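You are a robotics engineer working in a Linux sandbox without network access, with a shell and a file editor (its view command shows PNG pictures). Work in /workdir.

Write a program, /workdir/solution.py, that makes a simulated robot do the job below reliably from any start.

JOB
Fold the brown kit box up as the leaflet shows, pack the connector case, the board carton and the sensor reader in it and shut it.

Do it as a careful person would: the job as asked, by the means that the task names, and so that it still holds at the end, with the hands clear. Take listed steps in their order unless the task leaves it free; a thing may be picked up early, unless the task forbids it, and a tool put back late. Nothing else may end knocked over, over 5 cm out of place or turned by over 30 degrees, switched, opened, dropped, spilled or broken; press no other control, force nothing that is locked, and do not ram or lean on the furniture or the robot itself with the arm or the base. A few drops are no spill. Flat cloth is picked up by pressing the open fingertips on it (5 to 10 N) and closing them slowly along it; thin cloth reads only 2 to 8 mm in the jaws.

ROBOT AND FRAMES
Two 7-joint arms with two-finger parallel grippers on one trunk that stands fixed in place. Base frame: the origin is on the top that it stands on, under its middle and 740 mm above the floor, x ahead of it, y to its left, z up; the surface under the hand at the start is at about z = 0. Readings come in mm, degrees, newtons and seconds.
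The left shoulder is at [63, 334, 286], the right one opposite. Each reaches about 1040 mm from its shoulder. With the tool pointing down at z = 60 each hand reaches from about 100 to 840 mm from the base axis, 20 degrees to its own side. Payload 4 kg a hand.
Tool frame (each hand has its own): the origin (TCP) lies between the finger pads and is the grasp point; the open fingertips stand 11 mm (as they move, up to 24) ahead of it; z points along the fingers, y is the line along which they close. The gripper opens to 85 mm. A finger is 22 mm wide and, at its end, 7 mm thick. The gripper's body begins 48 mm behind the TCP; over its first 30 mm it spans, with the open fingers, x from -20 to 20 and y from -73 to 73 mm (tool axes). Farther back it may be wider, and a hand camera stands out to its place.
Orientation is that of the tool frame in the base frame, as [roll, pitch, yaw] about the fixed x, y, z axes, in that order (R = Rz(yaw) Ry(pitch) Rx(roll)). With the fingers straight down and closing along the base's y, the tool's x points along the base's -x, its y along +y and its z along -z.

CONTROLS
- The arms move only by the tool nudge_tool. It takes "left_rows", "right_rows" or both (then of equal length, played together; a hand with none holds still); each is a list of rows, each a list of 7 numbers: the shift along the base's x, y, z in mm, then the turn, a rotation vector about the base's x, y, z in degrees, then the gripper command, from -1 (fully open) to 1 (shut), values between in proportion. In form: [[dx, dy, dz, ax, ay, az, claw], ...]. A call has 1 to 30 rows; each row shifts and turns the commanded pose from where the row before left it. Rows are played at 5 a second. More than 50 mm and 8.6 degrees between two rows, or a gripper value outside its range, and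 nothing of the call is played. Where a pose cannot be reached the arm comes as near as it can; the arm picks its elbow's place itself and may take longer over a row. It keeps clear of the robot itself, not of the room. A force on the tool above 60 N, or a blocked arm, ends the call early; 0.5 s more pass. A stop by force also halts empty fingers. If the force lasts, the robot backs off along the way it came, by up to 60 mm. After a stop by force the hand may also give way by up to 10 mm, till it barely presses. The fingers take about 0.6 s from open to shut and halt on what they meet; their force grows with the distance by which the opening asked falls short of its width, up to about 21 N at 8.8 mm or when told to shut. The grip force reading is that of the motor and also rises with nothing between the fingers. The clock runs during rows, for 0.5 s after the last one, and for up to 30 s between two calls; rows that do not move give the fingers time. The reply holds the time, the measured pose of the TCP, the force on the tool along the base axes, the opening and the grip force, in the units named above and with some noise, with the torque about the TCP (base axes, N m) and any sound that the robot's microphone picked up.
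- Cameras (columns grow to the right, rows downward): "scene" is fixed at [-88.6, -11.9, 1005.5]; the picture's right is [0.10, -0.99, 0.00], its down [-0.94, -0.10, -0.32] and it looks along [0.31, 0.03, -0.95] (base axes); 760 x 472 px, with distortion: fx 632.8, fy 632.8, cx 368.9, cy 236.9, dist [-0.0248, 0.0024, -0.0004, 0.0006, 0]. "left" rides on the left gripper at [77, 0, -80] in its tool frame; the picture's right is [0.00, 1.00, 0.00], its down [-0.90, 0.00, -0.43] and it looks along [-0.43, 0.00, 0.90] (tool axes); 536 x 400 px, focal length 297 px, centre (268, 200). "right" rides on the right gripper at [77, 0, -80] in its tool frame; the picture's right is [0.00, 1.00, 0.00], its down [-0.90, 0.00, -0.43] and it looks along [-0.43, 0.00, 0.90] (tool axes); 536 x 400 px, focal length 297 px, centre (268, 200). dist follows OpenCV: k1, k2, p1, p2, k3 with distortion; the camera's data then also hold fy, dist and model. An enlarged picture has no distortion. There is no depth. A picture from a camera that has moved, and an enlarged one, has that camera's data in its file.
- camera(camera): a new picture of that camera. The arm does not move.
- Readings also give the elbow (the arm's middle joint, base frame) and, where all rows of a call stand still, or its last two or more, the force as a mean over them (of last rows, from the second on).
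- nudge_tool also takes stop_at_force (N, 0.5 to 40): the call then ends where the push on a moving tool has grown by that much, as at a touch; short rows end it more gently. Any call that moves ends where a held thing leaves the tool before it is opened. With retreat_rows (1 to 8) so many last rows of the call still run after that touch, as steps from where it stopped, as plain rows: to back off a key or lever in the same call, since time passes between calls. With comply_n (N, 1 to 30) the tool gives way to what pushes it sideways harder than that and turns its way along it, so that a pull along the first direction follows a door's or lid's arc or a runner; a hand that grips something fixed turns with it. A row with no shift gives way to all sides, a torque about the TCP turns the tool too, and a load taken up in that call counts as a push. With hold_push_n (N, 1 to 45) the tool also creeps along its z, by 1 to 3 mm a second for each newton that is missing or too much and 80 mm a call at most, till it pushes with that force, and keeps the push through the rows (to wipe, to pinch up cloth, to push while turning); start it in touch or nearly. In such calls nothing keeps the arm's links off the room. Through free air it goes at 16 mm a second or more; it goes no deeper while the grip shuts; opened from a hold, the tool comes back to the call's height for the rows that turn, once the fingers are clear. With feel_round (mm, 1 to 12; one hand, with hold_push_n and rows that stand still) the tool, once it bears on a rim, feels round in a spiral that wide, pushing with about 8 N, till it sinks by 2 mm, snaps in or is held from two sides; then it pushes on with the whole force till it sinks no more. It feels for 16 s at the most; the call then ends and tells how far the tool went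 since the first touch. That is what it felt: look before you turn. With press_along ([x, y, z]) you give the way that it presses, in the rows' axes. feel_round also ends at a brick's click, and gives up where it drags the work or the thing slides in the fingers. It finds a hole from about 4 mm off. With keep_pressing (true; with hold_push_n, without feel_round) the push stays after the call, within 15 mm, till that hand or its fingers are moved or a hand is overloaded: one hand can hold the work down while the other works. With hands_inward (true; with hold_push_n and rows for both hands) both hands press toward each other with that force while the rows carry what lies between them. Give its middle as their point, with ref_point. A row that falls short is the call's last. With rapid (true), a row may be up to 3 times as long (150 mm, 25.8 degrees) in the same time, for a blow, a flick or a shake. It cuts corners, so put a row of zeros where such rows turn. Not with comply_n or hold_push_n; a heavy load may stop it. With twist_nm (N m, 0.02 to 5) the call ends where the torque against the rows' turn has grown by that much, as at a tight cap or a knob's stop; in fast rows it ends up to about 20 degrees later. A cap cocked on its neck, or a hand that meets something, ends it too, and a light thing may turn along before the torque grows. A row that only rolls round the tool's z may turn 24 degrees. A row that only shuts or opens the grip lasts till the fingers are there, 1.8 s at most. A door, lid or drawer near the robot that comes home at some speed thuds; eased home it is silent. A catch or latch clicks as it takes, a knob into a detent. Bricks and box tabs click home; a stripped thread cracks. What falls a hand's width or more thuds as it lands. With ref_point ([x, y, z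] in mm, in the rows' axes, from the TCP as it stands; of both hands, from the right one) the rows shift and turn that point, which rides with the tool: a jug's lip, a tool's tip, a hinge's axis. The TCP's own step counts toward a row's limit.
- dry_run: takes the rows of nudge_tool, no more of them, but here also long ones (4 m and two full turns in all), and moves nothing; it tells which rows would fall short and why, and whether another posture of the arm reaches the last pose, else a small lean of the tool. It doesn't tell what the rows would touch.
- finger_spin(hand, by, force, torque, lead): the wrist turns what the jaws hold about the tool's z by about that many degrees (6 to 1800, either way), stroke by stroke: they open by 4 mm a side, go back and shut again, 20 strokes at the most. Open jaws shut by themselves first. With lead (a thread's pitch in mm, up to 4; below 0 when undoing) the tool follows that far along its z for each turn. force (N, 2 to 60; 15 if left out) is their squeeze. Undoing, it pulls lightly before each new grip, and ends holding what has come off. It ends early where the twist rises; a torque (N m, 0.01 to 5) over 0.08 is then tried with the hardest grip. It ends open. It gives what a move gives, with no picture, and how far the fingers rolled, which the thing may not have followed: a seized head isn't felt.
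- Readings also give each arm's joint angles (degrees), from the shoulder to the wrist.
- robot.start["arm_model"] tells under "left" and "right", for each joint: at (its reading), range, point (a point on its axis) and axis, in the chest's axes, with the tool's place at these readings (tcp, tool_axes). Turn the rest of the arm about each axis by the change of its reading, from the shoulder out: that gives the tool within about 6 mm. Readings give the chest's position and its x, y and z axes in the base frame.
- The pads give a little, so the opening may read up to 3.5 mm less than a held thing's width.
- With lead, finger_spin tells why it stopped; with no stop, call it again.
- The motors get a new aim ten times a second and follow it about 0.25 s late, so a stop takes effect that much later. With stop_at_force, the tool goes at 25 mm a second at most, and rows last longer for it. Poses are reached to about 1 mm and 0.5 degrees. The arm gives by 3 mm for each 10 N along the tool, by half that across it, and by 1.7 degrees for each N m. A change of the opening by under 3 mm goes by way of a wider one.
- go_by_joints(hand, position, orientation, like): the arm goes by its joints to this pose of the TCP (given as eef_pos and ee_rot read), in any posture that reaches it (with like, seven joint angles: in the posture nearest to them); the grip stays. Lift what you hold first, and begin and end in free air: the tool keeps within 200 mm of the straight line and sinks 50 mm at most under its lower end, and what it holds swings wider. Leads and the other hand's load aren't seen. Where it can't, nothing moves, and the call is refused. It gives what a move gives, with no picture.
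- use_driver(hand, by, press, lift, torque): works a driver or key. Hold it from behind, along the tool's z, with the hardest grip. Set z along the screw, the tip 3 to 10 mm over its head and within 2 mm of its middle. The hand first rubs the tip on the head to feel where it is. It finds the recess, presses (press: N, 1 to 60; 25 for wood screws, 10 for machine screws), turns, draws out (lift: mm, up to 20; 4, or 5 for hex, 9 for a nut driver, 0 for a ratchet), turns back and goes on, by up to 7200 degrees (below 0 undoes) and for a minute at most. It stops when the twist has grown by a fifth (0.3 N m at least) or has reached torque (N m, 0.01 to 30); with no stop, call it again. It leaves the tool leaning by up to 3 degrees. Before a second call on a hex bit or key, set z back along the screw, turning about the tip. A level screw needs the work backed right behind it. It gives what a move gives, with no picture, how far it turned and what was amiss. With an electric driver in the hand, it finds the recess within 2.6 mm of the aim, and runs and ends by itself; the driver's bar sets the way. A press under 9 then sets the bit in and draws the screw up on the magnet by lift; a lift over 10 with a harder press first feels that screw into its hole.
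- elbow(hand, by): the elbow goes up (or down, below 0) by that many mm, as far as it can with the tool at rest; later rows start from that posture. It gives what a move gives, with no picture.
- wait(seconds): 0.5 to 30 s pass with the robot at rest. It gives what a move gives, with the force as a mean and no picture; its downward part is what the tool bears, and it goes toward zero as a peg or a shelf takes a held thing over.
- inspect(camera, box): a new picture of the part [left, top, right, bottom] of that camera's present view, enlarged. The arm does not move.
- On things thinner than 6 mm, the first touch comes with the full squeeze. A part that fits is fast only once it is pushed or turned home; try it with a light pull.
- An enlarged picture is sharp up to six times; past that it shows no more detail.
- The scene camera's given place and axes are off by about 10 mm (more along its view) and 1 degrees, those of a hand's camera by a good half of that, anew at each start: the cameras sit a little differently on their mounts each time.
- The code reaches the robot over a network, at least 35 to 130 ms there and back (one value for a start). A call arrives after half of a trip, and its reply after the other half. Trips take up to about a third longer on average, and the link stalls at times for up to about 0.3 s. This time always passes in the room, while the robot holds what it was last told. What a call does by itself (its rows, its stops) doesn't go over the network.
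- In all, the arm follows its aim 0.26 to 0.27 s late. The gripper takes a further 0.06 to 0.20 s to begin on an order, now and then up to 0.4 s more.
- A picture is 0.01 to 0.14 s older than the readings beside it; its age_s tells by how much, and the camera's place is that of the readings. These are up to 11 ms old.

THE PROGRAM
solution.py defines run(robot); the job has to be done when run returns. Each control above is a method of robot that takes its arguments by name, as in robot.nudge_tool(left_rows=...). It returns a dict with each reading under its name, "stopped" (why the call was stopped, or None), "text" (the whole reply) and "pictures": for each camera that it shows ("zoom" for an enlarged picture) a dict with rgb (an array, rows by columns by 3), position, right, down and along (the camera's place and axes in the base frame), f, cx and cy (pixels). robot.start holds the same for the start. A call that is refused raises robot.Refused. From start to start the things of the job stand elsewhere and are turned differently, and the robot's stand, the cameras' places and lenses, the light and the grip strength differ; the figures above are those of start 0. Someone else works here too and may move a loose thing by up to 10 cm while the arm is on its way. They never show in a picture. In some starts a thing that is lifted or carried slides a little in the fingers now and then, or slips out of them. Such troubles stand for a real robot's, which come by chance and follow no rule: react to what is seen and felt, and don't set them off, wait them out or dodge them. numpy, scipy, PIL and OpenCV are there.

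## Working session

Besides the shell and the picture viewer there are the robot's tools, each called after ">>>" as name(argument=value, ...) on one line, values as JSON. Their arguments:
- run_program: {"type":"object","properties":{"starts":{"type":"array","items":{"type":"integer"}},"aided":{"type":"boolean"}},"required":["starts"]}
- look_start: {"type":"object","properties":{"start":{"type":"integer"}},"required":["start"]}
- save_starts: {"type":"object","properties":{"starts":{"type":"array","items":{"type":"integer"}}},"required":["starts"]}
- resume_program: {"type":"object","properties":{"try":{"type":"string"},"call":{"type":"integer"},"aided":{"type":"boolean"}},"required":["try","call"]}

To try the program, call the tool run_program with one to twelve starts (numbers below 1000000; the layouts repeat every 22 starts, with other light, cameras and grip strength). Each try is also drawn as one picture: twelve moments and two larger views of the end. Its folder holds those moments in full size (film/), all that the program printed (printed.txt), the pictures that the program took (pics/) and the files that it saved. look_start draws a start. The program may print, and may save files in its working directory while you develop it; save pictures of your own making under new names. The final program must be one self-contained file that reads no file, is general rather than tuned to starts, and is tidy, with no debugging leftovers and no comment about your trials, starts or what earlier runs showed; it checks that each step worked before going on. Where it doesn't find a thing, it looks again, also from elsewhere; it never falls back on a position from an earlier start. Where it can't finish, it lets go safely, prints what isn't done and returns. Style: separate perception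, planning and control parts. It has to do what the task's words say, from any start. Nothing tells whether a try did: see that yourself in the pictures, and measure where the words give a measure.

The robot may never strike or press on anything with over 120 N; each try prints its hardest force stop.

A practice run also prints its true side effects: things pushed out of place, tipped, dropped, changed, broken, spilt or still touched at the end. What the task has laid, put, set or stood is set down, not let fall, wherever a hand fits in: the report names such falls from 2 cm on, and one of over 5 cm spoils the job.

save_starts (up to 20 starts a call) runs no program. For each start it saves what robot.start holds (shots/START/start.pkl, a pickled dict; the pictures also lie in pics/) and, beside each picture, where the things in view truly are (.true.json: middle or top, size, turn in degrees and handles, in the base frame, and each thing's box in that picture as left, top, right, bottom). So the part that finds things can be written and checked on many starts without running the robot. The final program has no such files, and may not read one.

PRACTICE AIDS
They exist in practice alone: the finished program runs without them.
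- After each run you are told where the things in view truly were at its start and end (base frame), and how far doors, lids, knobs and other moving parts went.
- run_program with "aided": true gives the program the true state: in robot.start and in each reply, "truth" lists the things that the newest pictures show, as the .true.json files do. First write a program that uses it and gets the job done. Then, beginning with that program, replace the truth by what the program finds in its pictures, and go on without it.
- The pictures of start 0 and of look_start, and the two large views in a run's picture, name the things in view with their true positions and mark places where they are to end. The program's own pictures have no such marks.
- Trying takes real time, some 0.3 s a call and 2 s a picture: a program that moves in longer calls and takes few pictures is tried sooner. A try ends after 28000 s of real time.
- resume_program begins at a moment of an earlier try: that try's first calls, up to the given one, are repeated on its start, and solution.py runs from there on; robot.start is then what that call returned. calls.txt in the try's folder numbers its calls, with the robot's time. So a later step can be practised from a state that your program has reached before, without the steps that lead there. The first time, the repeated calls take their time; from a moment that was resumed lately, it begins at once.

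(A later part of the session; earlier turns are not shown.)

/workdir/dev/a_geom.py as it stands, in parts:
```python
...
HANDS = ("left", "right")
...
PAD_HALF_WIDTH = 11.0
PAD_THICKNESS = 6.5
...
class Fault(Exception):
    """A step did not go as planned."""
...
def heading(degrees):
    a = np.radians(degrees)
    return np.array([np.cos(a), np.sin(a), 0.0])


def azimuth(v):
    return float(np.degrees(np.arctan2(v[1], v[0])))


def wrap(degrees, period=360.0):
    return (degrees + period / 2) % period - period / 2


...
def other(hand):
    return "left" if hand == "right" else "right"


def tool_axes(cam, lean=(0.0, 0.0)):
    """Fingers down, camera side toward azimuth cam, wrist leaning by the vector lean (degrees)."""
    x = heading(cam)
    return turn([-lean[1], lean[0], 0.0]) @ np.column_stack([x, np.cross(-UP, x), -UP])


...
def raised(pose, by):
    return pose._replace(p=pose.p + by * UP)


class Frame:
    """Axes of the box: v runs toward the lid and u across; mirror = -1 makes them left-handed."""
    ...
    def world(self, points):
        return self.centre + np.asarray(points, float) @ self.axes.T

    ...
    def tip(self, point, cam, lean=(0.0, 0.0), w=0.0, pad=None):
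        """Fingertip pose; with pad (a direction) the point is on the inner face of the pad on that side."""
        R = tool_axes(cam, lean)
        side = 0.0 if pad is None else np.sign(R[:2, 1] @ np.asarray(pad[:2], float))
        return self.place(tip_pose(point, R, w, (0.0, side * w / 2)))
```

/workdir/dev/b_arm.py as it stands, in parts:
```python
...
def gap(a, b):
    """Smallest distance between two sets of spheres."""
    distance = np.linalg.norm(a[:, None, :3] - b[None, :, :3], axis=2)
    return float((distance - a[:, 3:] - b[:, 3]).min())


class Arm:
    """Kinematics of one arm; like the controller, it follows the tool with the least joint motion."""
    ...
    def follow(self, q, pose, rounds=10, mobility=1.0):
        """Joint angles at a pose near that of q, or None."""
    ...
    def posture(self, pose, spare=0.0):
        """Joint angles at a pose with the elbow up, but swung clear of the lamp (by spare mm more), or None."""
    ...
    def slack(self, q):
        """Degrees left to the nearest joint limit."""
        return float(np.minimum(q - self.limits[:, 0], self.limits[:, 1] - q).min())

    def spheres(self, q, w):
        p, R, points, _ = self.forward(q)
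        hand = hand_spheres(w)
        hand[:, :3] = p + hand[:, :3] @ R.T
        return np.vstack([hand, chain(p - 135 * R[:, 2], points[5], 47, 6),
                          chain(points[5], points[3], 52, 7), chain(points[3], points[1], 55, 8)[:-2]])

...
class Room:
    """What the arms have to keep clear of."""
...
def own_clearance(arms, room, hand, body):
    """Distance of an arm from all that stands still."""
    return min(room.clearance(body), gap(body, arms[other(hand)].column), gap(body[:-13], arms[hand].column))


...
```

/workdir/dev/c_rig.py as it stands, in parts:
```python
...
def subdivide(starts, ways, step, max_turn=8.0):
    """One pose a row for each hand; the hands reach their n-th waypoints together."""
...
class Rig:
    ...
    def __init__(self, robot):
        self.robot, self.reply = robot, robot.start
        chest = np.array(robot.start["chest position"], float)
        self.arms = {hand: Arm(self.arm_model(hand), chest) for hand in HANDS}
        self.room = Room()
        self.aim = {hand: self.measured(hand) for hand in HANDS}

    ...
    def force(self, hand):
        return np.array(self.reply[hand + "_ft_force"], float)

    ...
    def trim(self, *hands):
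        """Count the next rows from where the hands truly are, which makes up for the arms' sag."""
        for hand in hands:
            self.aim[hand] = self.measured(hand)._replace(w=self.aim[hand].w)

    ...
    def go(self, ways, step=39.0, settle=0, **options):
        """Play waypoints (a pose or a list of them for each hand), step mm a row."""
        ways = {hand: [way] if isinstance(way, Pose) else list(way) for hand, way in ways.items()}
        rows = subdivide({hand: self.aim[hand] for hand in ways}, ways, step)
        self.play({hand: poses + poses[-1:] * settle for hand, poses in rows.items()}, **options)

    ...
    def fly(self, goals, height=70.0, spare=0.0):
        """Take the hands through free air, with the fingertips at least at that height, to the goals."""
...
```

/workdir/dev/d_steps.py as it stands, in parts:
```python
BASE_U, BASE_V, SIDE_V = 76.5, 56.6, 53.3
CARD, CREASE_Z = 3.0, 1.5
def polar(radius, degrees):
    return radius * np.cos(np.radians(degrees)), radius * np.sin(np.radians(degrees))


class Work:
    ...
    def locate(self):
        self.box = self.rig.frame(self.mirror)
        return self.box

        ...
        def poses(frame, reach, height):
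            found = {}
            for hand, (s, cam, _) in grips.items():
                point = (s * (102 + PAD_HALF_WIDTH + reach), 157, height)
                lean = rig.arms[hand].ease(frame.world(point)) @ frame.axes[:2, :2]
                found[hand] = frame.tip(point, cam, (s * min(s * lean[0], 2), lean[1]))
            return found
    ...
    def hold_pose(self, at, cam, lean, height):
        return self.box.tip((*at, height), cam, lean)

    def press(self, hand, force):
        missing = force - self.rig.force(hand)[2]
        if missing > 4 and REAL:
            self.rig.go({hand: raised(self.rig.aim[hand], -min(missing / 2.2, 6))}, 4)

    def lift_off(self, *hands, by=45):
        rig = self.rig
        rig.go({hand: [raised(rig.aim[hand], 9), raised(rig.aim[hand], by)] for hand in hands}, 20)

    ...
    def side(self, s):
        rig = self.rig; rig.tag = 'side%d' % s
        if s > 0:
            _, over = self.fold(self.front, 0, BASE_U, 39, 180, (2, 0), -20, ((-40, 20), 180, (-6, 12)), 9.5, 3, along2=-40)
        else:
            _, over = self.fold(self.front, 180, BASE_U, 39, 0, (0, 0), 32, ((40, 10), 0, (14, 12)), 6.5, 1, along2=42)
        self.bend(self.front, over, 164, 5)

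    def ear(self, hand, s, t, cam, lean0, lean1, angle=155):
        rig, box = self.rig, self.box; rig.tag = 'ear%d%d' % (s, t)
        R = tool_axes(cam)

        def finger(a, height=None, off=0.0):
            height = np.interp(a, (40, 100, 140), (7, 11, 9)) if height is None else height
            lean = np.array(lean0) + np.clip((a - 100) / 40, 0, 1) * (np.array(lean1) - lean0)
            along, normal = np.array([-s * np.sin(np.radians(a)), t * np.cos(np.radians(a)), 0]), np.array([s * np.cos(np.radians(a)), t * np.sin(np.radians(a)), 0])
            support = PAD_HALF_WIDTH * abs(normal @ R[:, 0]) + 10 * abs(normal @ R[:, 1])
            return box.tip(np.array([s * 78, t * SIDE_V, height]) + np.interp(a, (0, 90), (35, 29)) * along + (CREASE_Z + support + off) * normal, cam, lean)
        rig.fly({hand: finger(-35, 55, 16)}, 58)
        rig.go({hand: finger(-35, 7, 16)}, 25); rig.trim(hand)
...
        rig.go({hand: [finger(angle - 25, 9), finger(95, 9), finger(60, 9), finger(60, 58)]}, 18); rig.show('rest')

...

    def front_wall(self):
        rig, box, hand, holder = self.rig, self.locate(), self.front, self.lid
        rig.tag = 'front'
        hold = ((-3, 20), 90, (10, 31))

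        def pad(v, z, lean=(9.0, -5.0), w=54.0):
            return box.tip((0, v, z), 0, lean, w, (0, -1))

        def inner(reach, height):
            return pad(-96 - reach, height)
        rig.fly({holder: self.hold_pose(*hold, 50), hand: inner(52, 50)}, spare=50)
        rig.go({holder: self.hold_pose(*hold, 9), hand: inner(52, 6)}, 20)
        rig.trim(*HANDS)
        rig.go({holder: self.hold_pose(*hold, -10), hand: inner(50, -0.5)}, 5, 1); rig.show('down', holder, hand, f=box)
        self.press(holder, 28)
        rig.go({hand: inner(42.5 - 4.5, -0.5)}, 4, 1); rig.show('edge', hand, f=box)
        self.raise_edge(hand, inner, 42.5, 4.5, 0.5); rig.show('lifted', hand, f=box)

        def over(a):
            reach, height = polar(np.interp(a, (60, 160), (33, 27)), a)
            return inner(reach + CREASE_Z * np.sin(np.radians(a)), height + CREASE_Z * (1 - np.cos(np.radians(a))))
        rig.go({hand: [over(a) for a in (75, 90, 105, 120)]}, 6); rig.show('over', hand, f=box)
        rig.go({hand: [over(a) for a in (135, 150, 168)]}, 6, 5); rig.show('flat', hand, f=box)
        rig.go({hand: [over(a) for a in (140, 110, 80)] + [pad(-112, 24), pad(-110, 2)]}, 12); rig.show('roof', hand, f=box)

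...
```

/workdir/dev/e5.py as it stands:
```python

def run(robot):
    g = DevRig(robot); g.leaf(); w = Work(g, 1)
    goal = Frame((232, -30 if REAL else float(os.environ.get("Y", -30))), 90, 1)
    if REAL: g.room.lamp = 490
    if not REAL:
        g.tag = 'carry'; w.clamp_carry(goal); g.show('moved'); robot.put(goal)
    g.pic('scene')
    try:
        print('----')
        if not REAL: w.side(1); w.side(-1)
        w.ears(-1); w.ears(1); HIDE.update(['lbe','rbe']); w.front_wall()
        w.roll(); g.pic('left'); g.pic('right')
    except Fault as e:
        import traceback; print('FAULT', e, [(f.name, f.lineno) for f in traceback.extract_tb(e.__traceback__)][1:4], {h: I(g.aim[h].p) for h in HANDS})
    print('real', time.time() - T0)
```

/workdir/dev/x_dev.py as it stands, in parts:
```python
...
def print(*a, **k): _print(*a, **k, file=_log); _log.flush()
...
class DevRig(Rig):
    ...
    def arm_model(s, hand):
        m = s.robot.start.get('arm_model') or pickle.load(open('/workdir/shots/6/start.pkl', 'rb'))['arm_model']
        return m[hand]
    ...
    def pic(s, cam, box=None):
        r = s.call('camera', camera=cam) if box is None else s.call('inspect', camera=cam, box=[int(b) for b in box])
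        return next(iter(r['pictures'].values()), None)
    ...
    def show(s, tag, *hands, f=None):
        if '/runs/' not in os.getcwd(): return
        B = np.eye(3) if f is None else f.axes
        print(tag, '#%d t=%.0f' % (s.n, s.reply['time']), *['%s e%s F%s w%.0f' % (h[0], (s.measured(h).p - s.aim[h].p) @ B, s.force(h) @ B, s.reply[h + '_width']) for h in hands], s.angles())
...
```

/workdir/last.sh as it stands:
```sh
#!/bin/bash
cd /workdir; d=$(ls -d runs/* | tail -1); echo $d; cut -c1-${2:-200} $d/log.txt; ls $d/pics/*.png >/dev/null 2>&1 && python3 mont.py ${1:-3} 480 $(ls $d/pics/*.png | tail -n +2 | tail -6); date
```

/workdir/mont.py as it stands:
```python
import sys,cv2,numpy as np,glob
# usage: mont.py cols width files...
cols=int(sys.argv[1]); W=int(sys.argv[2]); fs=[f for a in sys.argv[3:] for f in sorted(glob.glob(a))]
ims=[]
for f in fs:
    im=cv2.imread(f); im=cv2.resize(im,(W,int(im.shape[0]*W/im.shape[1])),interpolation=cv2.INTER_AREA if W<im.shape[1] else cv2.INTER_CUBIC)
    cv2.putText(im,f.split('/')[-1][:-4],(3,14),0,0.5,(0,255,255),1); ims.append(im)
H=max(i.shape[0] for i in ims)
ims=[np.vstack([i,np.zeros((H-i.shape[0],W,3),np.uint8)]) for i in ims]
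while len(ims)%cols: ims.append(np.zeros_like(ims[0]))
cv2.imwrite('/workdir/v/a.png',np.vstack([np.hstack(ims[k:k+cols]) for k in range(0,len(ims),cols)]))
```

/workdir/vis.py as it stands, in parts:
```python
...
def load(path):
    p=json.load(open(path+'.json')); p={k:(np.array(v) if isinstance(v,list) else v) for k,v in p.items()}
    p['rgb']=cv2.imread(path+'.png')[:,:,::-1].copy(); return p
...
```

```bash
cd /workdir && sed -i 's/finger(-35, 55, 16)/finger(-35, 55, 9)/; s/finger(-35, 7, 16)/finger(-35, 7, 9)/' dev/d_steps.py && ./mk.sh a_geom.py b_arm.py c_rig.py x_dev.py d_steps.py e5.py && python3 fake.py 6 2>&1 | grep -E "ear[-1]|FAULT"
```

```text
  !ear-1-1 #39 clear 6 slack 7 | r 99 23 8 135 16 32 -106 right-post row1 23 15
  !ear-1-1 #40 clear 3 slack 8 | r 100 32 10 137 18 21 -109 right-post row1 23 13
  !ear-1-1 #41 clear 12 slack 4 | r 89 32 12 138 23 18 -101 right-post row0 23 13
  swing ear1-1 r 236 -136 94 | 42 21 4 132 -16 35 -114 | dq 0 dt 3.0
  swing ear1-1 l 117 58 94 | 89 19 4 134 13 27 -97 | dq 0 dt 3.0
  !ear-11 #57 clear -2 slack 11 | l 92 32 6 134 15 15 -101 left-post row1 2 6
  !ear-11 #58 clear 5 slack 7 | l 78 31 5 134 19 15 -92 left-post row0 2 6
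  swing ear11 l 353 38 82 | 40 35 -1 105 -5 45 -127 | dq 0 dt 3.0
```

>>> resume_program(try="031_start6", call=38, aided=true)

```text
start 6: the program ran to its end; ended at 120 s after 8 calls; force stops 0; side effects: kit box lid is still touched; kit box left front ear is still touched; picture: runs/032_start6/film.png
truly, at the start (base frame, mm): brown kit box middle [146.0, 22.0, 2.0], turned -80.0 degrees; connector case middle [3.0, 176.0, 9.0], turned -16.0 degrees; brown kit box inside top [147.0, 22.0, 3.0], turned -80.0 degrees; board carton middle [238.0, 309.0, 9.0], turned 127.0 degrees; sensor reader middle [267.0, -304.0, 9.0], turned -68.0 degrees; box leaflet middle [483.0, -78.0, 133.0], turned -97.0 degrees; brown kit box right lid wing middle [308.0, -38.0, 2.0], turned to 0.0 degrees (shut 90.0, open 0.0); brown kit box lid flap middle [357.0, 57.0, 2.0], turned to 0.0 degrees (shut 90.0, open 0.0); brown kit box lid middle [291.0, 46.0, 2.0], turned to -0.0 degrees (shut 90.0, open 0.0); brown kit box right back ear middle [236.0, -60.0, 2.0], turned to 0.0 degrees (shut 90.0, open 0.0); brown kit box back wall middle [221.0, 35.0, 2.0], turned to -0.0 degrees (shut 90.0, open 0.0); brown kit box left lid wing middle [279.0, 132.0, 2.0], turned to 0.0 degrees (shut 90.0, open 0.0); brown kit box right side middle [162.0, -73.0, 2.0], turned to 0.0 degrees (shut 90.0, open 0.0); hub hood middle [245.0, 725.0, 40.0], turned -90.0 degrees; brown kit box left back ear middle [204.0, 129.0, 2.0], turned to 0.0 degrees (shut 90.0, open 0.0)
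truly, at the end (base frame, mm): brown kit box middle [242.0, -22.0, 2.0], turned 2.0 degrees; connector case middle [3.0, 176.0, 9.0], turned -16.0 degrees; brown kit box inside top [242.0, -20.0, 3.0], turned 2.0 degrees; board carton middle [238.0, 309.0, 9.0], turned 127.0 degrees; brown kit box left front ear middle [186.0, -94.0, 22.0], turned to 45.9 degrees (shut 90.0, open 0.0); brown kit box back wall middle [240.0, 54.0, 2.0], turned to 0.3 degrees (shut 90.0, open 0.0); brown kit box lid middle [237.0, 125.0, 2.0], turned to 0.0 degrees (shut 90.0, open 0.0); brown kit box front wall middle [245.0, -98.0, 2.0], turned to -0.9 degrees (shut 90.0, open 0.0); brown kit box wall top middle [246.0, -121.0, 2.0], turned to 0.7 degrees (shut 90.0, open 0.0); brown kit box inner wall middle [246.0, -143.0, 2.0], turned to 0.4 degrees (shut 90.0, open 0.0); brown kit box left side middle [166.0, -24.0, 22.0], turned to 90.6 degrees (shut 90.0, open 0.0); brown kit box left back ear middle [149.0, 46.0, 21.0], turned to -39.7 degrees (shut 90.0, open 0.0); brown kit box left lid wing middle [151.0, 125.0, 2.0], turned to 0.3 degrees (shut 90.0, open 0.0); brown kit box right back ear middle [331.0, 52.0, 20.0], turned to -38.9 degrees (shut 90.0, open 0.0); brown kit box right lid wing middle [323.0, 131.0, 2.0], turned to 0.3 degrees (shut 90.0, open 0.0); brown kit box lid flap middle [235.0, 192.0, 2.0], turned to 0.1 degrees (shut 90.0, open 0.0)
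truly, parts that move: brown kit box right lid wing turns from 90 (shut) to 0 (open) degrees: 0 at the start, 0 to 0.3 on the way, 0.3 at the end; brown kit box lid flap turns from 90 (shut) to 0 (open) degrees: 0 at the start, 0 to 0.1 on the way, 0.1 at the end; brown kit box lid turns from 90 (shut) to 0 (open) degrees: -0 at the start, -0 to 0.2 on the way, 0 at the end; brown kit box right back ear turns from 90 (shut) to 0 (open) degrees: 0 at the start, -77.1 to 0.2 on the way, -38.9 at the end; brown kit box back wall turns from 90 (shut) to 0 (open) degrees: -0 at the start, -0.1 to 1.6 on the way, 0.3 at the end; brown kit box left lid wing turns from 90 (shut) to 0 (open) degrees: 0 at the start, 0 to 0.3 on the way, 0.3 at the end; brown kit box right side turns from 90 (shut) to 0 (open) degrees: 0 at the start, 0 to 160.4 on the way, 87.1 at the end; brown kit box left back ear turns from 90 (shut) to 0 (open) degrees: 0 at the start, -78.2 to 0.3 on the way, -39.7 at the end
```

```bash
cd /workdir && ./last.sh
```

```text
runs/032_start6
----
  !ear-1-1 #7 clear 13 slack 3 | r 89 32 13 139 24 17 -100 right-post row0 23 13
ear #7 t=119 r e[-0.3 -1.7  0.5] F[-3.  -3.  -0.5] w0 lbe=-40 lfe=67 ls=93 rbe=-39 rs=87 | 235 -34 3 y1 t2
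  #8 ['stopped in row 3 (right hand): the force on the tool changed by as much as was asked']
FAULT stopped in row 3 (right hand): the force on the tool changed by as much as was asked; the commanded pose now lies on the row's line, as far along as the tool got [('ears', 634), ('ear', 624), ('
real 169.1287236213684
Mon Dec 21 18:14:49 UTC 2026Traceback (most recent call last):
  File "/workdir/mont.py", line 8, in <module>
    H=max(i.shape[0] for i in ims)
ValueError: max() iterable argument is empty
```

```bash
cd /workdir && cat > search.py <<'E'
"""offline helpers for choosing hand placements"""
import sys,pickle,json,numpy as np,itertools
sys.argv=sys.argv[:1]+['6']+sys.argv[1:]
exec(open('/workdir/dev/a_geom.py').read()); exec(open('/workdir/dev/b_arm.py').read()); exec(open('/workdir/dev/c_rig.py').read())
st=pickle.load(open('/workdir/shots/6/start.pkl','rb'))
arms={h:Arm(st['arm_model'][h],np.array(st['chest position'])) for h in HANDS}
room=Room(); room.leaflet=(np.array([384.,0,0]),heading(0))
def track(hand,poses,spare=0):
    arm=arms[hand]; q=arm.posture(poses[0],spare)
    if q is None: return None
    rows=subdivide({hand:poses[0]},{hand:poses},30)[hand]; B=[]; sl=cl=1e9
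    for p in rows:
        q=arm.follow(q,p,20)
        if q is None: return None
        b=arm.spheres(q,p.w); B.append(b); sl=min(sl,arm.slack(q)); cl=min(cl,own_clearance(arms,room,hand,b))
    return sl,cl,B,q
def apart(A,B): return min(gap(a,b) for a in A for b in B)
E
cat > s_ear.py <<'E'
exec(open('/workdir/search.py').read())
import os
box=Frame((float(os.environ.get('X',232)),float(os.environ.get('Y',-30))),90,1)
def finger(s,t,a,cam,bias,h=5,off=0):
    R=tool_axes(cam); r=np.radians(a); along=np.array([-s*np.sin(r),t*np.cos(r),0]); n=np.array([s*np.cos(r),t*np.sin(r),0])
    sup=11*abs(n@R[:,0])+7*abs(n@R[:,1])
    lean=np.interp(a,(-10,15),(0,7))*n[:2]+bias*along[:2]
    return box.tip(np.array([s*78,t*53.3,h])+np.interp(a,(0,90),(35,31))*along+(1.5+sup+off)*n,cam,lean)
for s,t in itertools.product((-1,1),(-1,1)):
    res=[]
    for hand in HANDS:
        for cam in [azimuth([s,t])+d+e for d in (0,180) for e in (-20,0,20)]:
            for bias in (0,-8,-16):
                T=track(hand,[finger(s,t,-35,cam,bias,55,10),finger(s,t,-35,cam,bias,5,10)]+[finger(s,t,a,cam,bias) for a in range(-35,160,19)])
                if T and T[0]>2: res.append((min(T[1],3*T[0]),hand,wrap(cam),bias,T))
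    res.sort(key=lambda r:-r[0]); print(s,t)
    for h in HANDS:
        for r in [r for r in res if r[1]==h][:4]: print('   ',r[1],'cam',r[2],'bias',r[3],'slack %.0f clear %.0f'%r[4][:2])
E
python3 s_ear.py; echo; X=255 Y=0 python3 s_ear.py
```

```text
-1 -1
    left cam 65.0 bias 0 slack 24 clear 40
    left cam -115.0 bias 0 slack 36 clear 40
    left cam 45.0 bias 0 slack 36 clear 33
    left cam -135.0 bias 0 slack 36 clear 33
-1 1
    left cam 155.0 bias -8 slack 5 clear 12
    left cam -25.0 bias -8 slack 5 clear 12
    left cam 155.0 bias 0 slack 3 clear 4
    left cam -25.0 bias 0 slack 3 clear 4
    right cam -25.0 bias -8 slack 19 clear 12
    right cam 155.0 bias -8 slack 19 clear 12
    right cam -25.0 bias 0 slack 25 clear 4
    right cam 155.0 bias 0 slack 25 clear 4
1 -1
    left cam -45.0 bias -16 slack 34 clear 29
    left cam -65.0 bias -16 slack 34 clear 29
    left cam 155.0 bias -16 slack 17 clear 28
    left cam -45.0 bias -8 slack 44 clear 28
    right cam 135.0 bias 0 slack 9 clear -0
    right cam -45.0 bias 0 slack 9 clear -0
    right cam 155.0 bias 0 slack 10 clear -1
    right cam -25.0 bias 0 slack 10 clear -1
1 1
    left cam 45.0 bias -16 slack 16 clear 29
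    left cam -135.0 bias -16 slack 16 clear 29
    left cam 65.0 bias -16 slack 16 clear 29
    left cam -115.0 bias -16 slack 16 clear 29
    right cam 45.0 bias -8 slack 34 clear 28
    right cam 65.0 bias -8 slack 34 clear 27
    right cam 25.0 bias -8 slack 34 clear 26
    right cam -155.0 bias -8 slack 16 clear 26

-1 -1
    left cam -155.0 bias -8 slack 25 clear 37
    left cam 25.0 bias -8 slack 25 clear 37
    left cam -155.0 bias 0 slack 31 clear 33
    left cam 25.0 bias 0 slack 31 clear 33
-1 1
    right cam -25.0 bias -8 slack 25 clear 37
    right cam 155.0 bias -8 slack 25 clear 37
    right cam -25.0 bias 0 slack 31 clear 33
    right cam 155.0 bias 0 slack 31 clear 33
1 -1
    left cam -45.0 bias -16 slack 32 clear 10
    left cam -65.0 bias -16 slack 32 clear 10
    left cam 155.0 bias -16 slack 12 clear 9
    left cam -45.0 bias -8 slack 41 clear 9
    right cam -45.0 bias 0 slack 16 clear 7
    right cam 135.0 bias 0 slack 16 clear 7
    right cam -65.0 bias 0 slack 16 clear 7
    right cam 115.0 bias 0 slack 16 clear 7
1 1
    left cam 45.0 bias -16 slack 15 clear 10
    left cam -135.0 bias -16 slack 15 clear 10
    left cam 65.0 bias -16 slack 16 clear 10
    left cam -115.0 bias -16 slack 16 clear 10
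    right cam 45.0 bias -8 slack 41 clear 9
    right cam 65.0 bias -8 slack 41 clear 8
    right cam 25.0 bias -8 slack 41 clear 8
    right cam -155.0 bias -8 slack 16 clear 8
```

```bash
cd /workdir && cat > s_ear2.py <<'E'
exec(open('/workdir/s_ear.py').read().split('for s,t in')[0])
def ear(hand,s,t,cam,bias):
    return track(hand,[finger(s,t,-35,cam,bias,55,10),finger(s,t,-35,cam,bias,5,10)]+[finger(s,t,a,cam,bias) for a in range(-35,160,19)])
def holders(hand,pts,cams,leans):
    out=[]
    for p,cam,l in itertools.product(pts,cams,leans):
        T=track(hand,[box.tip((*p,50),cam,l),box.tip((*p,0),cam,l)])
        if T and T[0]>5 and T[1]>8: out.append((p,cam,l,T))
    return out
def best(name,E,H):
    res=[(min(apart(e[2][::2],h[3][2][-1:]) for e in E),h) for h in H]; res.sort(key=lambda r:-r[0])
    print(name,[('%.0f %.0f'%e[:2]) for e in E]); seen=set()
    for d,h in res:
        if h[0] not in seen and len(seen)<5: seen.add(h[0]); print('   ',h[:3],'apart %.0f slack %.0f clear %.0f'%(d,*h[3][:2]))
HR=holders('right',[(50,0),(50,-30),(50,-75),(50,-120),(0,-120)],(0,-45,-90),[(8,0),(15,-8),(15,0),(8,-8)])
best('near both L',[ear('left',-1,-1,-135,0),ear('left',-1,1,155,-8)],HR)
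best('near both L b',[ear('left',-1,-1,-115,0),ear('left',-1,1,-25,-8)],HR)
best('nearfront L',[ear('left',-1,-1,-135,0)],HR)
best('nearback L',[ear('left',-1,1,-25,-8)],HR)
HL=holders('left',[(-45,0),(-45,30),(-45,75),(-45,120),(0,120),(-45,-30)],(0,90,135,180),[(0,0),(-8,0),(8,0),(8,8),(0,8),(-6,-6)])
best('far both R',[ear('right',1,-1,-45,0),ear('right',1,1,45,-8)],HL)
best('farfront R',[ear('right',1,-1,-45,0)],HL)
HR=holders('right',[(-45,-30),(-45,0),(0,-75),(0,-120),(-45,-75)],(0,-90,-135,180),[(0,0),(8,0),(8,-8),(0,-8),(0,8),(-6,6)])
best('farback L',[ear('left',1,1,45,0)],HR)
E
python3 s_ear2.py
```

```text
near both L ['36 33', '5 12']
    ((50, -120), 0, (15, 0)) apart 33 slack 21 clear 22
    ((50, -75), 0, (15, -8)) apart 23 slack 21 clear 21
    ((50, 0), -45, (15, -8)) apart 23 slack 29 clear 46
    ((50, -30), -45, (15, 0)) apart 17 slack 31 clear 48
    ((0, -120), -45, (15, -8)) apart -3 slack 9 clear 26
near both L b ['36 40', '5 12']
    ((50, -120), -45, (15, 0)) apart 30 slack 21 clear 22
    ((50, -75), 0, (15, -8)) apart 24 slack 21 clear 21
    ((50, -30), 0, (15, -8)) apart 18 slack 26 clear 28
    ((50, 0), -90, (15, -8)) apart 8 slack 29 clear 48
    ((0, -120), -45, (15, -8)) apart -3 slack 9 clear 26
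nearfront L ['36 33']
    ((50, -120), 0, (15, 0)) apart 33 slack 21 clear 22
    ((50, -75), 0, (15, -8)) apart 23 slack 21 clear 21
    ((50, 0), -45, (15, -8)) apart 23 slack 29 clear 46
    ((50, -30), -45, (15, 0)) apart 17 slack 31 clear 48
    ((0, -120), -45, (15, -8)) apart -3 slack 9 clear 26
nearback L ['5 12']
    ((50, -120), -45, (8, -8)) apart 95 slack 10 clear 18
    ((0, -120), -45, (15, -8)) apart 92 slack 9 clear 26
    ((50, -75), -90, (15, -8)) apart 58 slack 21 clear 22
    ((50, -30), 0, (15, -8)) apart 25 slack 26 clear 28
    ((50, 0), -90, (15, -8)) apart 8 slack 29 clear 48
far both R ['9 -0', '34 28']
    ((-45, 120), 135, (-6, -6)) apart 19 slack 9 clear 68
    ((-45, 30), 135, (-8, 0)) apart 12 slack 18 clear 40
    ((-45, 75), 135, (-8, 0)) apart 12 slack 10 clear 54
    ((-45, 0), 135, (-8, 0)) apart 1 slack 23 clear 27
    ((-45, -30), 135, (-8, 0)) apart 0 slack 29 clear 23
farfront R ['9 -0']
    ((0, 120), 135, (8, 8)) apart 83 slack 10 clear 113
    ((-45, 120), 180, (0, 0)) apart 81 slack 6 clear 61
    ((-45, 75), 180, (0, 8)) apart 55 slack 6 clear 40
    ((-45, 30), 0, (0, 8)) apart 21 slack 13 clear 64
    ((-45, 0), 90, (0, 8)) apart 2 slack 18 clear 54
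farback L ['17 26']
    ((0, -120), -135, (8, 0)) apart 65 slack 8 clear 33
    ((-45, -75), 180, (-6, 6)) apart 39 slack 6 clear 56
    ((0, -75), 0, (0, 0)) apart 27 slack 8 clear 72
    ((-45, -30), 0, (8, -8)) apart 16 slack 8 clear 42
    ((-45, 0), -90, (0, -8)) apart 2 slack 8 clear 60
```

```bash
cd /workdir && python3 - <<'E'
p='dev/d_steps.py'; s=open(p).read()
a=s.index("    def ear(self"); b=s.index("    def front_wall")
s=s[:a]+'''    def ear(self, hand, s, t, cam, bias, hold, angle=155):
        rig, box, holder = self.rig, self.locate(), other(hand); rig.tag = 'ear%d%d' % (s, t)
        R = tool_axes(cam)

        def finger(a, height=5.0, off=0.0):
            along = np.array([-s * np.sin(np.radians(a)), t * np.cos(np.radians(a)), 0])
            normal = np.array([s * np.cos(np.radians(a)), t * np.sin(np.radians(a)), 0])
            support = PAD_HALF_WIDTH * abs(normal @ R[:, 0]) + PAD_THICKNESS * abs(normal @ R[:, 1])
            lean = np.interp(a, (-10, 15), (0, 7)) * normal[:2] + bias * along[:2]
            return box.tip(np.array([s * 78, t * SIDE_V, height]) + np.interp(a, (0, 90), (35, 31)) * along + (CREASE_Z + support + off) * normal, cam, lean)
        if hold:
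            rig.fly({holder: self.hold_pose(*hold, 50), hand: finger(-35, 55, 9)}, 58)
            rig.go({holder: self.hold_pose(*hold, 9), hand: finger(-35, 20, 9)})
            rig.go({holder: self.hold_pose(*hold, -7), hand: finger(-35, 5, 9)}, 5)
        else:
            rig.fly({hand: finger(-35, 55, 9)}, 58)
            rig.go({hand: finger(-35, 5, 9)}, 25)
        rig.trim(hand)
        rig.go({hand: [finger(a) for a in np.linspace(-35, 70, 9)]}, 9); rig.show('ear', hand, f=box)
        rig.go({hand: [finger(a) for a in np.linspace(70, angle, 8)[1:]]}, 8, 3, stop_at_force=15); rig.show('ear', hand, f=box)
        rig.go({hand: [finger(angle - 25), finger(95), finger(65), finger(65, 58)]}, 18); rig.show('rest')

    def ears(self):
        self.ear(self.front, 1, -1, -45, 0, ((0, 120), 135, (8, 8)))
        self.lift_off(self.lid)
        self.ear(self.lid, -1, -1, -135, 0, ((50, -120), -45, (15, 0)))
        self.ear(self.lid, -1, 1, -25, -8, None)
        self.ear(self.lid, 1, 1, 45, 0, None)
        self.lift_off(self.front)

'''+s[b:]
open(p,'w').write(s)
p='dev/e5.py'; s=open(p).read()
s=s.replace("w.ears(-1); w.ears(1);","w.ears();")
open(p,'w').write(s)
E
./mk.sh a_geom.py b_arm.py c_rig.py x_dev.py d_steps.py e5.py && python3 fake.py 6 2>&1 | grep -E "ear[-1]|FAULT|front"
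```

```text
  swing ear1-1 l 235 93 82 | 36 23 -7 133 -20 26 -159 | dq 0 dt 3.0
  swing ear1-1 r 345 -101 82 | 44 28 7 120 -6 32 -77 | dq 0 dt 3.0
  !ear1-1 #42 clear -1 slack 12 | r 32 32 -7 133 -15 13 -69 right-leaf/lamp row7
  !ear1-1 #44 clear 3 slack 9 | r 34 23 -3 130 -13 25 -70 right-leaf/lamp row4
  swing ear-1-1 r 288 -150 82 | 44 29 19 122 -22 46 -54 | dq 0 dt 3.0
  swing ear-1-1 l 119 -101 82 | 82 34 0 107 0 39 53 | dq 0 dt 3.0
  swing ear-11 l 118 37 82 | 75 26 -1 125 -4 37 -47 | dq 0 dt 3.0
  swing ear11 l 345 41 82 | 45 31 0 112 0 36 -90 | dq 0 dt 3.0
  swing front l 233 2 94 | 2 39 -49 136 -31 4 -99 | dq 0 dt 3.0
  swing front r 235 -153 94 | 59 20 32 137 -34 36 1 | dq 0 dt 3.0
```

>>> resume_program(try="031_start6", call=38, aided=true)

```text
start 6: the program ran to its end; ended at 230 s after 53 calls; force stops 0; side effects: kit box is still touched; kit box front is still touched; kit box inner is still touched; picture: runs/033_start6/film.png
truly, at the start (base frame, mm): brown kit box middle [146.0, 22.0, 2.0], turned -80.0 degrees; connector case middle [3.0, 176.0, 9.0], turned -16.0 degrees; brown kit box inside top [147.0, 22.0, 3.0], turned -80.0 degrees; board carton middle [238.0, 309.0, 9.0], turned 127.0 degrees; sensor reader middle [267.0, -304.0, 9.0], turned -68.0 degrees; box leaflet middle [483.0, -78.0, 133.0], turned -97.0 degrees; brown kit box right lid wing middle [308.0, -38.0, 2.0], turned to 0.0 degrees (shut 90.0, open 0.0); brown kit box lid flap middle [357.0, 57.0, 2.0], turned to 0.0 degrees (shut 90.0, open 0.0); brown kit box lid middle [291.0, 46.0, 2.0], turned to -0.0 degrees (shut 90.0, open 0.0); brown kit box right back ear middle [236.0, -60.0, 2.0], turned to 0.0 degrees (shut 90.0, open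 0.0); brown kit box back wall middle [221.0, 35.0, 2.0], turned to -0.0 degrees (shut 90.0, open 0.0); brown kit box left lid wing middle [279.0, 132.0, 2.0], turned to 0.0 degrees (shut 90.0, open 0.0); brown kit box right side middle [162.0, -73.0, 2.0], turned to 0.0 degrees (shut 90.0, open 0.0); hub hood middle [245.0, 725.0, 40.0], turned -90.0 degrees; brown kit box left back ear middle [204.0, 129.0, 2.0], turned to 0.0 degrees (shut 90.0, open 0.0)
truly, at the end (base frame, mm): brown kit box middle [235.0, -33.0, 1.0], turned 1.0 degrees; connector case middle [3.0, 176.0, 9.0], turned -16.0 degrees; brown kit box inside top [235.0, -31.0, 3.0], turned 1.0 degrees; board carton middle [238.0, 309.0, 9.0], turned 127.0 degrees; sensor reader middle [267.0, -304.0, 9.0], turned -68.0 degrees; brown kit box wall top middle [236.0, -87.0, 44.0], turned to 5.7 degrees (shut 90.0, open 0.0); brown kit box inner wall middle [236.0, -68.0, 42.0], turned to 97.8 degrees (shut 90.0, open 0.0); brown kit box front wall middle [236.0, -89.0, 21.0], turned to 92.3 degrees (shut 90.0, open 0.0); brown kit box back wall middle [233.0, 43.0, 1.0], turned to 0.3 degrees (shut 90.0, open 0.0); brown kit box right back ear middle [293.0, 25.0, 25.0], turned to 82.0 degrees (shut 90.0, open 0.0); brown kit box left back ear middle [175.0, 23.0, 25.0], turned to 81.8 degrees (shut 90.0, open 0.0); brown kit box right front ear middle [293.0, -81.0, 25.0], turned to 100.0 degrees (shut 90.0, open 0.0); brown kit box right side middle [315.0, -31.0, 21.0], turned to 78.4 degrees (shut 90.0, open 0.0); brown kit box left side middle [155.0, -34.0, 21.0], turned to 78.8 degrees (shut 90.0, open 0.0); brown kit box lid middle [232.0, 114.0, 2.0], turned to 0.0 degrees (shut 90.0,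 open 0.0); brown kit box left lid wing middle [146.0, 115.0, 2.0], turned to 0.2 degrees (shut 90.0, open 0.0)
truly, parts that move: brown kit box right lid wing turns from 90 (shut) to 0 (open) degrees: 0 at the start, 0 to 0.2 on the way, 0.2 at the end; brown kit box lid flap turns from 90 (shut) to 0 (open) degrees: 0 at the start, 0 to 0.1 on the way, 0.1 at the end; brown kit box lid turns from 90 (shut) to 0 (open) degrees: -0 at the start, -0 to 0.1 on the way, 0 at the end; brown kit box right back ear turns from 90 (shut) to 0 (open) degrees: 0 at the start, -39 to 156.3 on the way, 82 at the end; brown kit box back wall turns from 90 (shut) to 0 (open) degrees: -0 at the start, -0.1 to 0.3 on the way, 0.3 at the end; brown kit box left lid wing turns from 90 (shut) to 0 (open) degrees: 0 at the start, 0 to 0.3 on the way, 0.2 at the end; brown kit box right side turns from 90 (shut) to 0 (open) degrees: 0 at the start, 0 to 87.2 on the way, 78.4 at the end; brown kit box left back ear turns from 90 (shut) to 0 (open) degrees: 0 at the start, -39.7 to 155.8 on the way, 81.8 at the end
```

```bash
cd /workdir && ./last.sh
```

```text
runs/033_start6
----
ear #8 t=126 r e[ 0.6 -0.6  0.4] F[ 1.  -1.   0.8] w0 lbe=-40 rbe=-39 rfe=66 rs=87 | 235 -34 2 y1 t0
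ear #9 t=129 r e[-0.3  1.   0.4] F[-1.4 -0.1 -0.1] w0 lbe=-40 rbe=-39 rfe=158 rs=80 | 235 -34 2 y1 t0
rest #10 t=132 lbe=-40 rbe=-39 rfe=84 rs=80 | 235 -34 2 y1 t0
ear #18 t=153 l e[-1.8  0.4 -0.9] F[-0.6 -0.1  0.7] w0 lbe=-40 lfe=66 ls=88 rbe=-39 rfe=84 rs=80 | 235 -34 2 y1 t0
ear #19 t=157 l e[-2.1  0.2  1.3] F[-0.2 -0.4  0.3] w0 lbe=-40 lfe=161 ls=80 rbe=-39 rfe=84 rs=80 | 235 -34 2 y1 t0
rest #20 t=159 lbe=-40 lfe=85 ls=80 rbe=-39 rfe=84 rs=80 | 235 -34 2 y1 t0
ear #24 t=170 l e[-1.   2.1 -1.3] F[ 0.2  1.4 -0.6] w0 lbe=65 lfe=85 ls=85 rfe=84 rs=80 | 235 -34 2 y1 t0
ear #25 t=173 l e[-1.8  2.8 -1.5] F[-0.4 -0.1  0.4] w0 lbe=156 lfe=85 ls=80 rbe=-39 rfe=84 rs=81 | 235 -34 2 y1 t0
rest #26 t=176 lbe=82 lfe=85 ls=80 rfe=84 rs=81 | 235 -34 2 y1 t0
ear #30 t=183 l e[-0.3  0.3 -0.7] F[-0.2 -0.2  0.2] w0 lbe=82 lfe=85 rbe=68 rfe=84 rs=84 | 235 -34 2 y1 t0
ear #31 t=187 l e[-1.8 -1.7 -0.6] F[-0.4  0.2  0.8] w0 lbe=82 lfe=85 ls=80 rbe=156 rfe=84 rs=78 | 235 -34 2 y1 t0
rest #32 t=189 lbe=82 lfe=85 rbe=82 rfe=84 rs=78 | 235 -34 2 y1 t0
down #39 t=202 l e[-0.6  0.5 11.2] F[-0.2  1.8 31.9] w0 r e[-1.1  0.1  0.5] F[0.5 1.4 3.8] w55 lfe=85 ls=80 rfe=84 rs=78 | 235 -34 1 y1 t0
edge #40 t=204 r e[-0.9 -3.4 -0.1] F[ 0.1 -6.3  5. ] w56 lfe=85 ls=80 rfe=84 rs=78 | 235 -34 1 y1 t0
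first #41 t=206 r e[-1.3 -0.3 -0.4] F[ 0.1 -0.1  2.9] w55 lfe=85 ls=80 rfe=84 rs=78 | 235 -34 1 y1 t0
lifted #42 t=209 r e[-1.3 -7.5  1.3] F[  0.2 -13.4   9.1] w57 iw=33 lfe=85 ls=80 rfe=84 rs=78 wt=18 | 235 -33 1 y1 t0
over #43 t=211 r e[-1.5 -2.6 -0.6] F[ 1.7 -4.9  0.9] w55 fw=8 iw=104 lfe=85 ls=80 rfe=84 rs=78 wt=18 | 235 -33 1 y1 t0
flat #44 t=214 r e[-1.1 -2.  -0.4] F[-2.1 -0.4  6.1] w55 iw=154 lfe=85 ls=80 rfe=84 rs=78 wt=17 | 235 -33 1 y1 t0
roof #45 t=217 r e[-1.2 -1.6 -2. ] F[ 0.6 -0.2 -0.4] w55 iw=83 lfe=85 ls=80 rfe=84 rs=78 wt=7 | 235 -33 1 y1 t0
edge #46 t=219 l e[-0.7  0.7 11.2] F[ 0.6  1.6 33.1] w0 r e[-1.1 -8.4 -0.3] F[  1.  -16.4   4.1] w57 iw=95 lfe=85 ls=80 rfe=84 rs=78 wt=7 | 235 -33 1 y1 t0
first #47 t=222 r e[-1.5 -1.9 -0.5] F[-0.1 -3.   5. ] w55 iw=91 lfe=85 ls=80 rfe=84 rs=78 wt=7 | 235 -33 1 y1 t0
lifted #48 t=224 r e[ -1.4 -12.    1.8] F[ -0.  -23.5  17.3] w58 fw=41 iw=95 lfe=85 ls=80 rfe=84 rs=78 wt=10 | 235 -33 1 y1 t0
wall #49 t=226 l e[-0.7  1.  11.1] F[ 0.2  3.1 32.6] w0 r e[-0.5 -1.9 -0.9] F[ 0.4 -5.3  1.5] w55 fw=93 iw=84 lfe=104 ls=80 rfe=102 rs=78 wt=6 | 235 -33 1 y1 t0
shut #51 t=228 l e[-0.7  1.  11.1] F[ 0.4  3.6 33.4] w0 r e[-0.1 -1.2 -0.6] F[-0.5 -3.9 -0.3] w31 fw=93 iw=85 lfe=108 ls=78 rfe=106 rs=77 wt=7 | 235 -33 1 y1 t0
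shut #53 t=230 l e[-0.7  1.  11.1] F[-0.4  3.1 32.5] w0 r e[ 0.4  1.  10.5] F[-1.1 -2.1 28.6] w29 fw=92 iw=98 lfe=101 ls=79 rfe=100 rs=78 wt=6 | 235 -33 1 y1 t0
FAULT jam [('roll', 690)] {'left': '235 -2 17', 'right': '240 -79 52'}
real 225.0237581729889
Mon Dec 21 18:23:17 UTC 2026
```

```bash
cd /workdir
python3 - <<'E'
p='dev/d_steps.py'; s=open(p).read()
a=s.index("    def front_wall")
s=s[:a]+'''    def stand(self, hand, s, cam):
        rig, box = self.rig, self.box; rig.tag = 'stand'

        def finger(u, height):
            return box.tip((s * u, 25, height), cam, (0, 0))
        rig.fly({hand: finger(104, 58)}, 58)
        rig.go({hand: [finger(104, 33), finger(97, 33)]}, 20); rig.trim(hand)
        rig.go({hand: finger(77 + 12.4, 33)}, 4); rig.show('stand', hand, f=box)
        rig.go({hand: [finger(100, 33), finger(100, 58)]}, 20); rig.show('rest')

    def front_wall(self):
        rig, box, hand, holder = self.rig, self.locate(), self.front, self.lid
        rig.tag = 'front'
        hold = ((-3, 20), 90, (10, 31))

        def pad(reach, z):
            return box.tip((0, -BASE_V - reach, z), 0, (9, -5), 54, (0, -1))
        rig.fly({holder: self.hold_pose(*hold, 50), hand: pad(92, 50)}, spare=50)
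        rig.go({holder: self.hold_pose(*hold, 9), hand: pad(92, 6)}, 20)
        rig.trim(*HANDS)
        rig.go({holder: self.hold_pose(*hold, -10), hand: pad(89, -0.5)}, 5, 1); rig.show('down', holder, hand, f=box)
        self.press(holder, 28)
        rig.go({hand: pad(82 - 4, -0.5)}, 4, 1); rig.show('edge', hand, f=box)

        def arc(a, below=0.0):
            reach, height = polar(np.interp(a, (0, 30), (78, 76.5)), a)
            return pad(reach, height - below)
        rig.go({hand: [arc(a) for a in range(5, 45, 5)]}, 8); rig.show('first', hand, f=box)
        rig.go({hand: [pad(72, 42), pad(88, 15), pad(88, 0)]}, 15); rig.show('set', hand, f=box)
        rig.go({hand: [arc(a, 8) for a in range(7, 75, 9)]}, 8); rig.show('second', hand, f=box)
        rig.go({hand: [pad(60, 50), pad(90, 40)]}, 15); rig.show('set', hand, f=box)

    def roll(self):
        rig, box, hand, holder = self.rig, self.locate(), self.front, self.lid
        rig.tag = 'roll'

        def tip(v, z, w=38.0):
            """v: the inner pad's face"""
            point = box.world((0, v - w / 2, z))
            return box.tip((0, v, z), 0, (float(np.interp(v, (-130, -60), (16, 6))), 0), w, (0, 1))

        def wall(a):
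            reach, height = polar(68, a)
            return tip(-BASE_V - reach - 8, height)

        def roof(a, radius=32.0):
            reach, height = polar(radius, a)
            return tip(-BASE_V + reach - 8 * np.sin(np.radians(a)), 41 + height + 1.5)

        def inner(a):
            reach, height = polar(23, a)
            v = -BASE_V + 7 + reach - 1.5 * np.sin(np.radians(a))
            return tip(v, 41 + height + 1.5 * np.cos(np.radians(a)), v + BASE_V + 1.5 + np.interp(a, (-90, -45, 0), (0, 1.5, 5)))
        rig.go({hand: [raised(rig.aim[hand], 35), tip(-BASE_V - 92, 75), tip(-BASE_V - 92, 25)]}, 25); rig.trim(hand)
        rig.go({hand: [wall(a) for a in (30, 45, 60, 75, 90)]}, 10); rig.show('wall', holder, hand, f=box)
        for angles in ((75, 60), (45, 30), (15, 0)):
            rig.go({hand: [roof(a, np.interp(a, (0, 45), (30, 32))) for a in angles]}, 6); rig.show('roof', hand, f=box)
        rig.pic(hand)
        for angles in ((-10, -20), (-30, -40), (-50, -60), (-75, -90)):
            try:
                rig.go({hand: [inner(a) for a in angles]}, 5, 1)
            except Fault as e: print(e)
            rig.show('shut', hand, f=box)
            if abs(rig.force(hand)[2]) > 35: raise Fault('jam')
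        rig.pic(hand)
        for z in (18, 12):
            rig.go({hand: box.tip((0, -53, z), 0, (6, 0), 0)}, 4, 3); rig.show('squeeze', hand, f=box)
        rig.go({hand: box.tip((0, -53, 15), 0, (6, 0), 40)}, 5, 3); rig.show('open', hand, f=box)
        self.lift_off(*HANDS, by=70); rig.show('rest')
'''
s=s.replace('''        self.ear(self.lid, 1, 1, 45, 0, None)
        self.lift_off(self.front)
''','''        self.ear(self.lid, 1, 1, 45, 0, None)
''')
open(p,'w').write(s)
p='dev/e5.py'; s=open(p).read()
s=s.replace("if not REAL: w.side(1); w.side(-1)\n        w.ears();","if not REAL: w.side(1); w.side(-1); w.ears()\n        w.locate(); w.stand('left', 1, 45); w.stand('left', -1, -45); w.lift_off('right');")
open(p,'w').write(s)
E
./mk.sh a_geom.py b_arm.py c_rig.py x_dev.py d_steps.py e5.py && python3 fake.py 6 2>&1 | grep -E "stand|FAULT|front|roll|Error"
```

```text
  swing stand l 128 -5 82 | 78 26 0 124 0 30 -33 | dq 0 dt 3.0
  swing front l 270 140 120 | 42 15 0 131 0 33 3 | dq 0 dt 3.0
  swing front l 233 2 94 | 2 39 -49 136 -31 4 -99 | dq 0 dt 3.0
  swing front r 235 -153 94 | 59 20 32 137 -34 36 1 | dq 0 dt 3.0
  !roll #93 clear 12 slack 17 | r 75 30 32 128 -36 35 -15 l-r row3 2 9
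  !roll #95 clear 10 slack 17 | r 74 31 31 128 -37 34 -13 l-r row0 2 9
  !roll #96 clear 11 slack 16 | r 73 32 30 129 -38 33 -12 l-r row0 2 9
```

>>> resume_program(try="033_start6", call=70, aided=true)

```text
start 6: the program ran to its end; ended at 256 s after 40 calls; force stops 0; side effects: none; picture: runs/034_start6/film.png
truly, at the start (base frame, mm): brown kit box middle [146.0, 22.0, 2.0], turned -80.0 degrees; connector case middle [3.0, 176.0, 9.0], turned -16.0 degrees; brown kit box inside top [147.0, 22.0, 3.0], turned -80.0 degrees; board carton middle [238.0, 309.0, 9.0], turned 127.0 degrees; sensor reader middle [267.0, -304.0, 9.0], turned -68.0 degrees; box leaflet middle [483.0, -78.0, 133.0], turned -97.0 degrees; brown kit box right lid wing middle [308.0, -38.0, 2.0], turned to 0.0 degrees (shut 90.0, open 0.0); brown kit box lid flap middle [357.0, 57.0, 2.0], turned to 0.0 degrees (shut 90.0, open 0.0); brown kit box lid middle [291.0, 46.0, 2.0], turned to -0.0 degrees (shut 90.0, open 0.0); brown kit box right back ear middle [236.0, -60.0, 2.0], turned to 0.0 degrees (shut 90.0, open 0.0); brown kit box back wall middle [221.0, 35.0, 2.0], turned to -0.0 degrees (shut 90.0, open 0.0); brown kit box left lid wing middle [279.0, 132.0, 2.0], turned to 0.0 degrees (shut 90.0, open 0.0); brown kit box right side middle [162.0, -73.0, 2.0], turned to 0.0 degrees (shut 90.0, open 0.0); hub hood middle [245.0, 725.0, 40.0], turned -90.0 degrees; brown kit box left back ear middle [204.0, 129.0, 2.0], turned to 0.0 degrees (shut 90.0, open 0.0)
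truly, at the end (base frame, mm): brown kit box middle [235.0, -33.0, 2.0], turned 1.0 degrees; connector case middle [3.0, 176.0, 9.0], turned -16.0 degrees; brown kit box inside top [235.0, -31.0, 3.0], turned 1.0 degrees; board carton middle [238.0, 309.0, 9.0], turned 127.0 degrees; sensor reader middle [267.0, -304.0, 9.0], turned -68.0 degrees; brown kit box right back ear middle [290.0, 24.0, 22.0], turned to 81.7 degrees (shut 90.0, open 0.0); brown kit box left back ear middle [179.0, 22.0, 22.0], turned to 81.7 degrees (shut 90.0, open 0.0); brown kit box back wall middle [234.0, 43.0, 2.0], turned to 0.2 degrees (shut 90.0, open 0.0); brown kit box right front ear middle [290.0, -88.0, 22.0], turned to 83.2 degrees (shut 90.0, open 0.0); brown kit box left front ear middle [183.0, -89.0, 22.0], turned to 84.5 degrees (shut 90.0, open 0.0); brown kit box right side middle [313.0, -32.0, 21.0], turned to 87.8 degrees (shut 90.0, open 0.0); brown kit box front wall middle [237.0, -109.0, 2.0], turned to 0.0 degrees (shut 90.0, open 0.0); brown kit box left side middle [158.0, -34.0, 21.0], turned to 87.9 degrees (shut 90.0, open 0.0); brown kit box wall top middle [237.0, -132.0, 2.0], turned to 10.5 degrees (shut 90.0, open 0.0); brown kit box inner wall middle [237.0, -154.0, 6.0], turned to -1.5 degrees (shut 90.0, open 0.0); brown kit box lid middle [233.0, 114.0, 2.0], turned to -0.0 degrees (shut 90.0, open 0.0)
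truly, parts that move: brown kit box right lid wing turns from 90 (shut) to 0 (open) degrees: 0 at the start, 0 to 0.2 on the way, 0.2 at the end; brown kit box lid flap turns from 90 (shut) to 0 (open) degrees: 0 at the start, 0 to 0.1 on the way, 0.1 at the end; brown kit box lid turns from 90 (shut) to 0 (open) degrees: -0 at the start, -0 to 0.1 on the way, -0 at the end; brown kit box right back ear turns from 90 (shut) to 0 (open) degrees: 0 at the start, -39 to 156.3 on the way, 81.7 at the end; brown kit box back wall turns from 90 (shut) to 0 (open) degrees: -0 at the start, -0.1 to 0.2 on the way, 0.2 at the end; brown kit box left lid wing turns from 90 (shut) to 0 (open) degrees: 0 at the start, 0 to 0.3 on the way, 0.2 at the end; brown kit box right side turns from 90 (shut) to 0 (open) degrees: 0 at the start, 0 to 92.1 on the way, 87.8 at the end; brown kit box left back ear turns from 90 (shut) to 0 (open) degrees: 0 at the start, -39.7 to 155.2 on the way, 81.7 at the end
```

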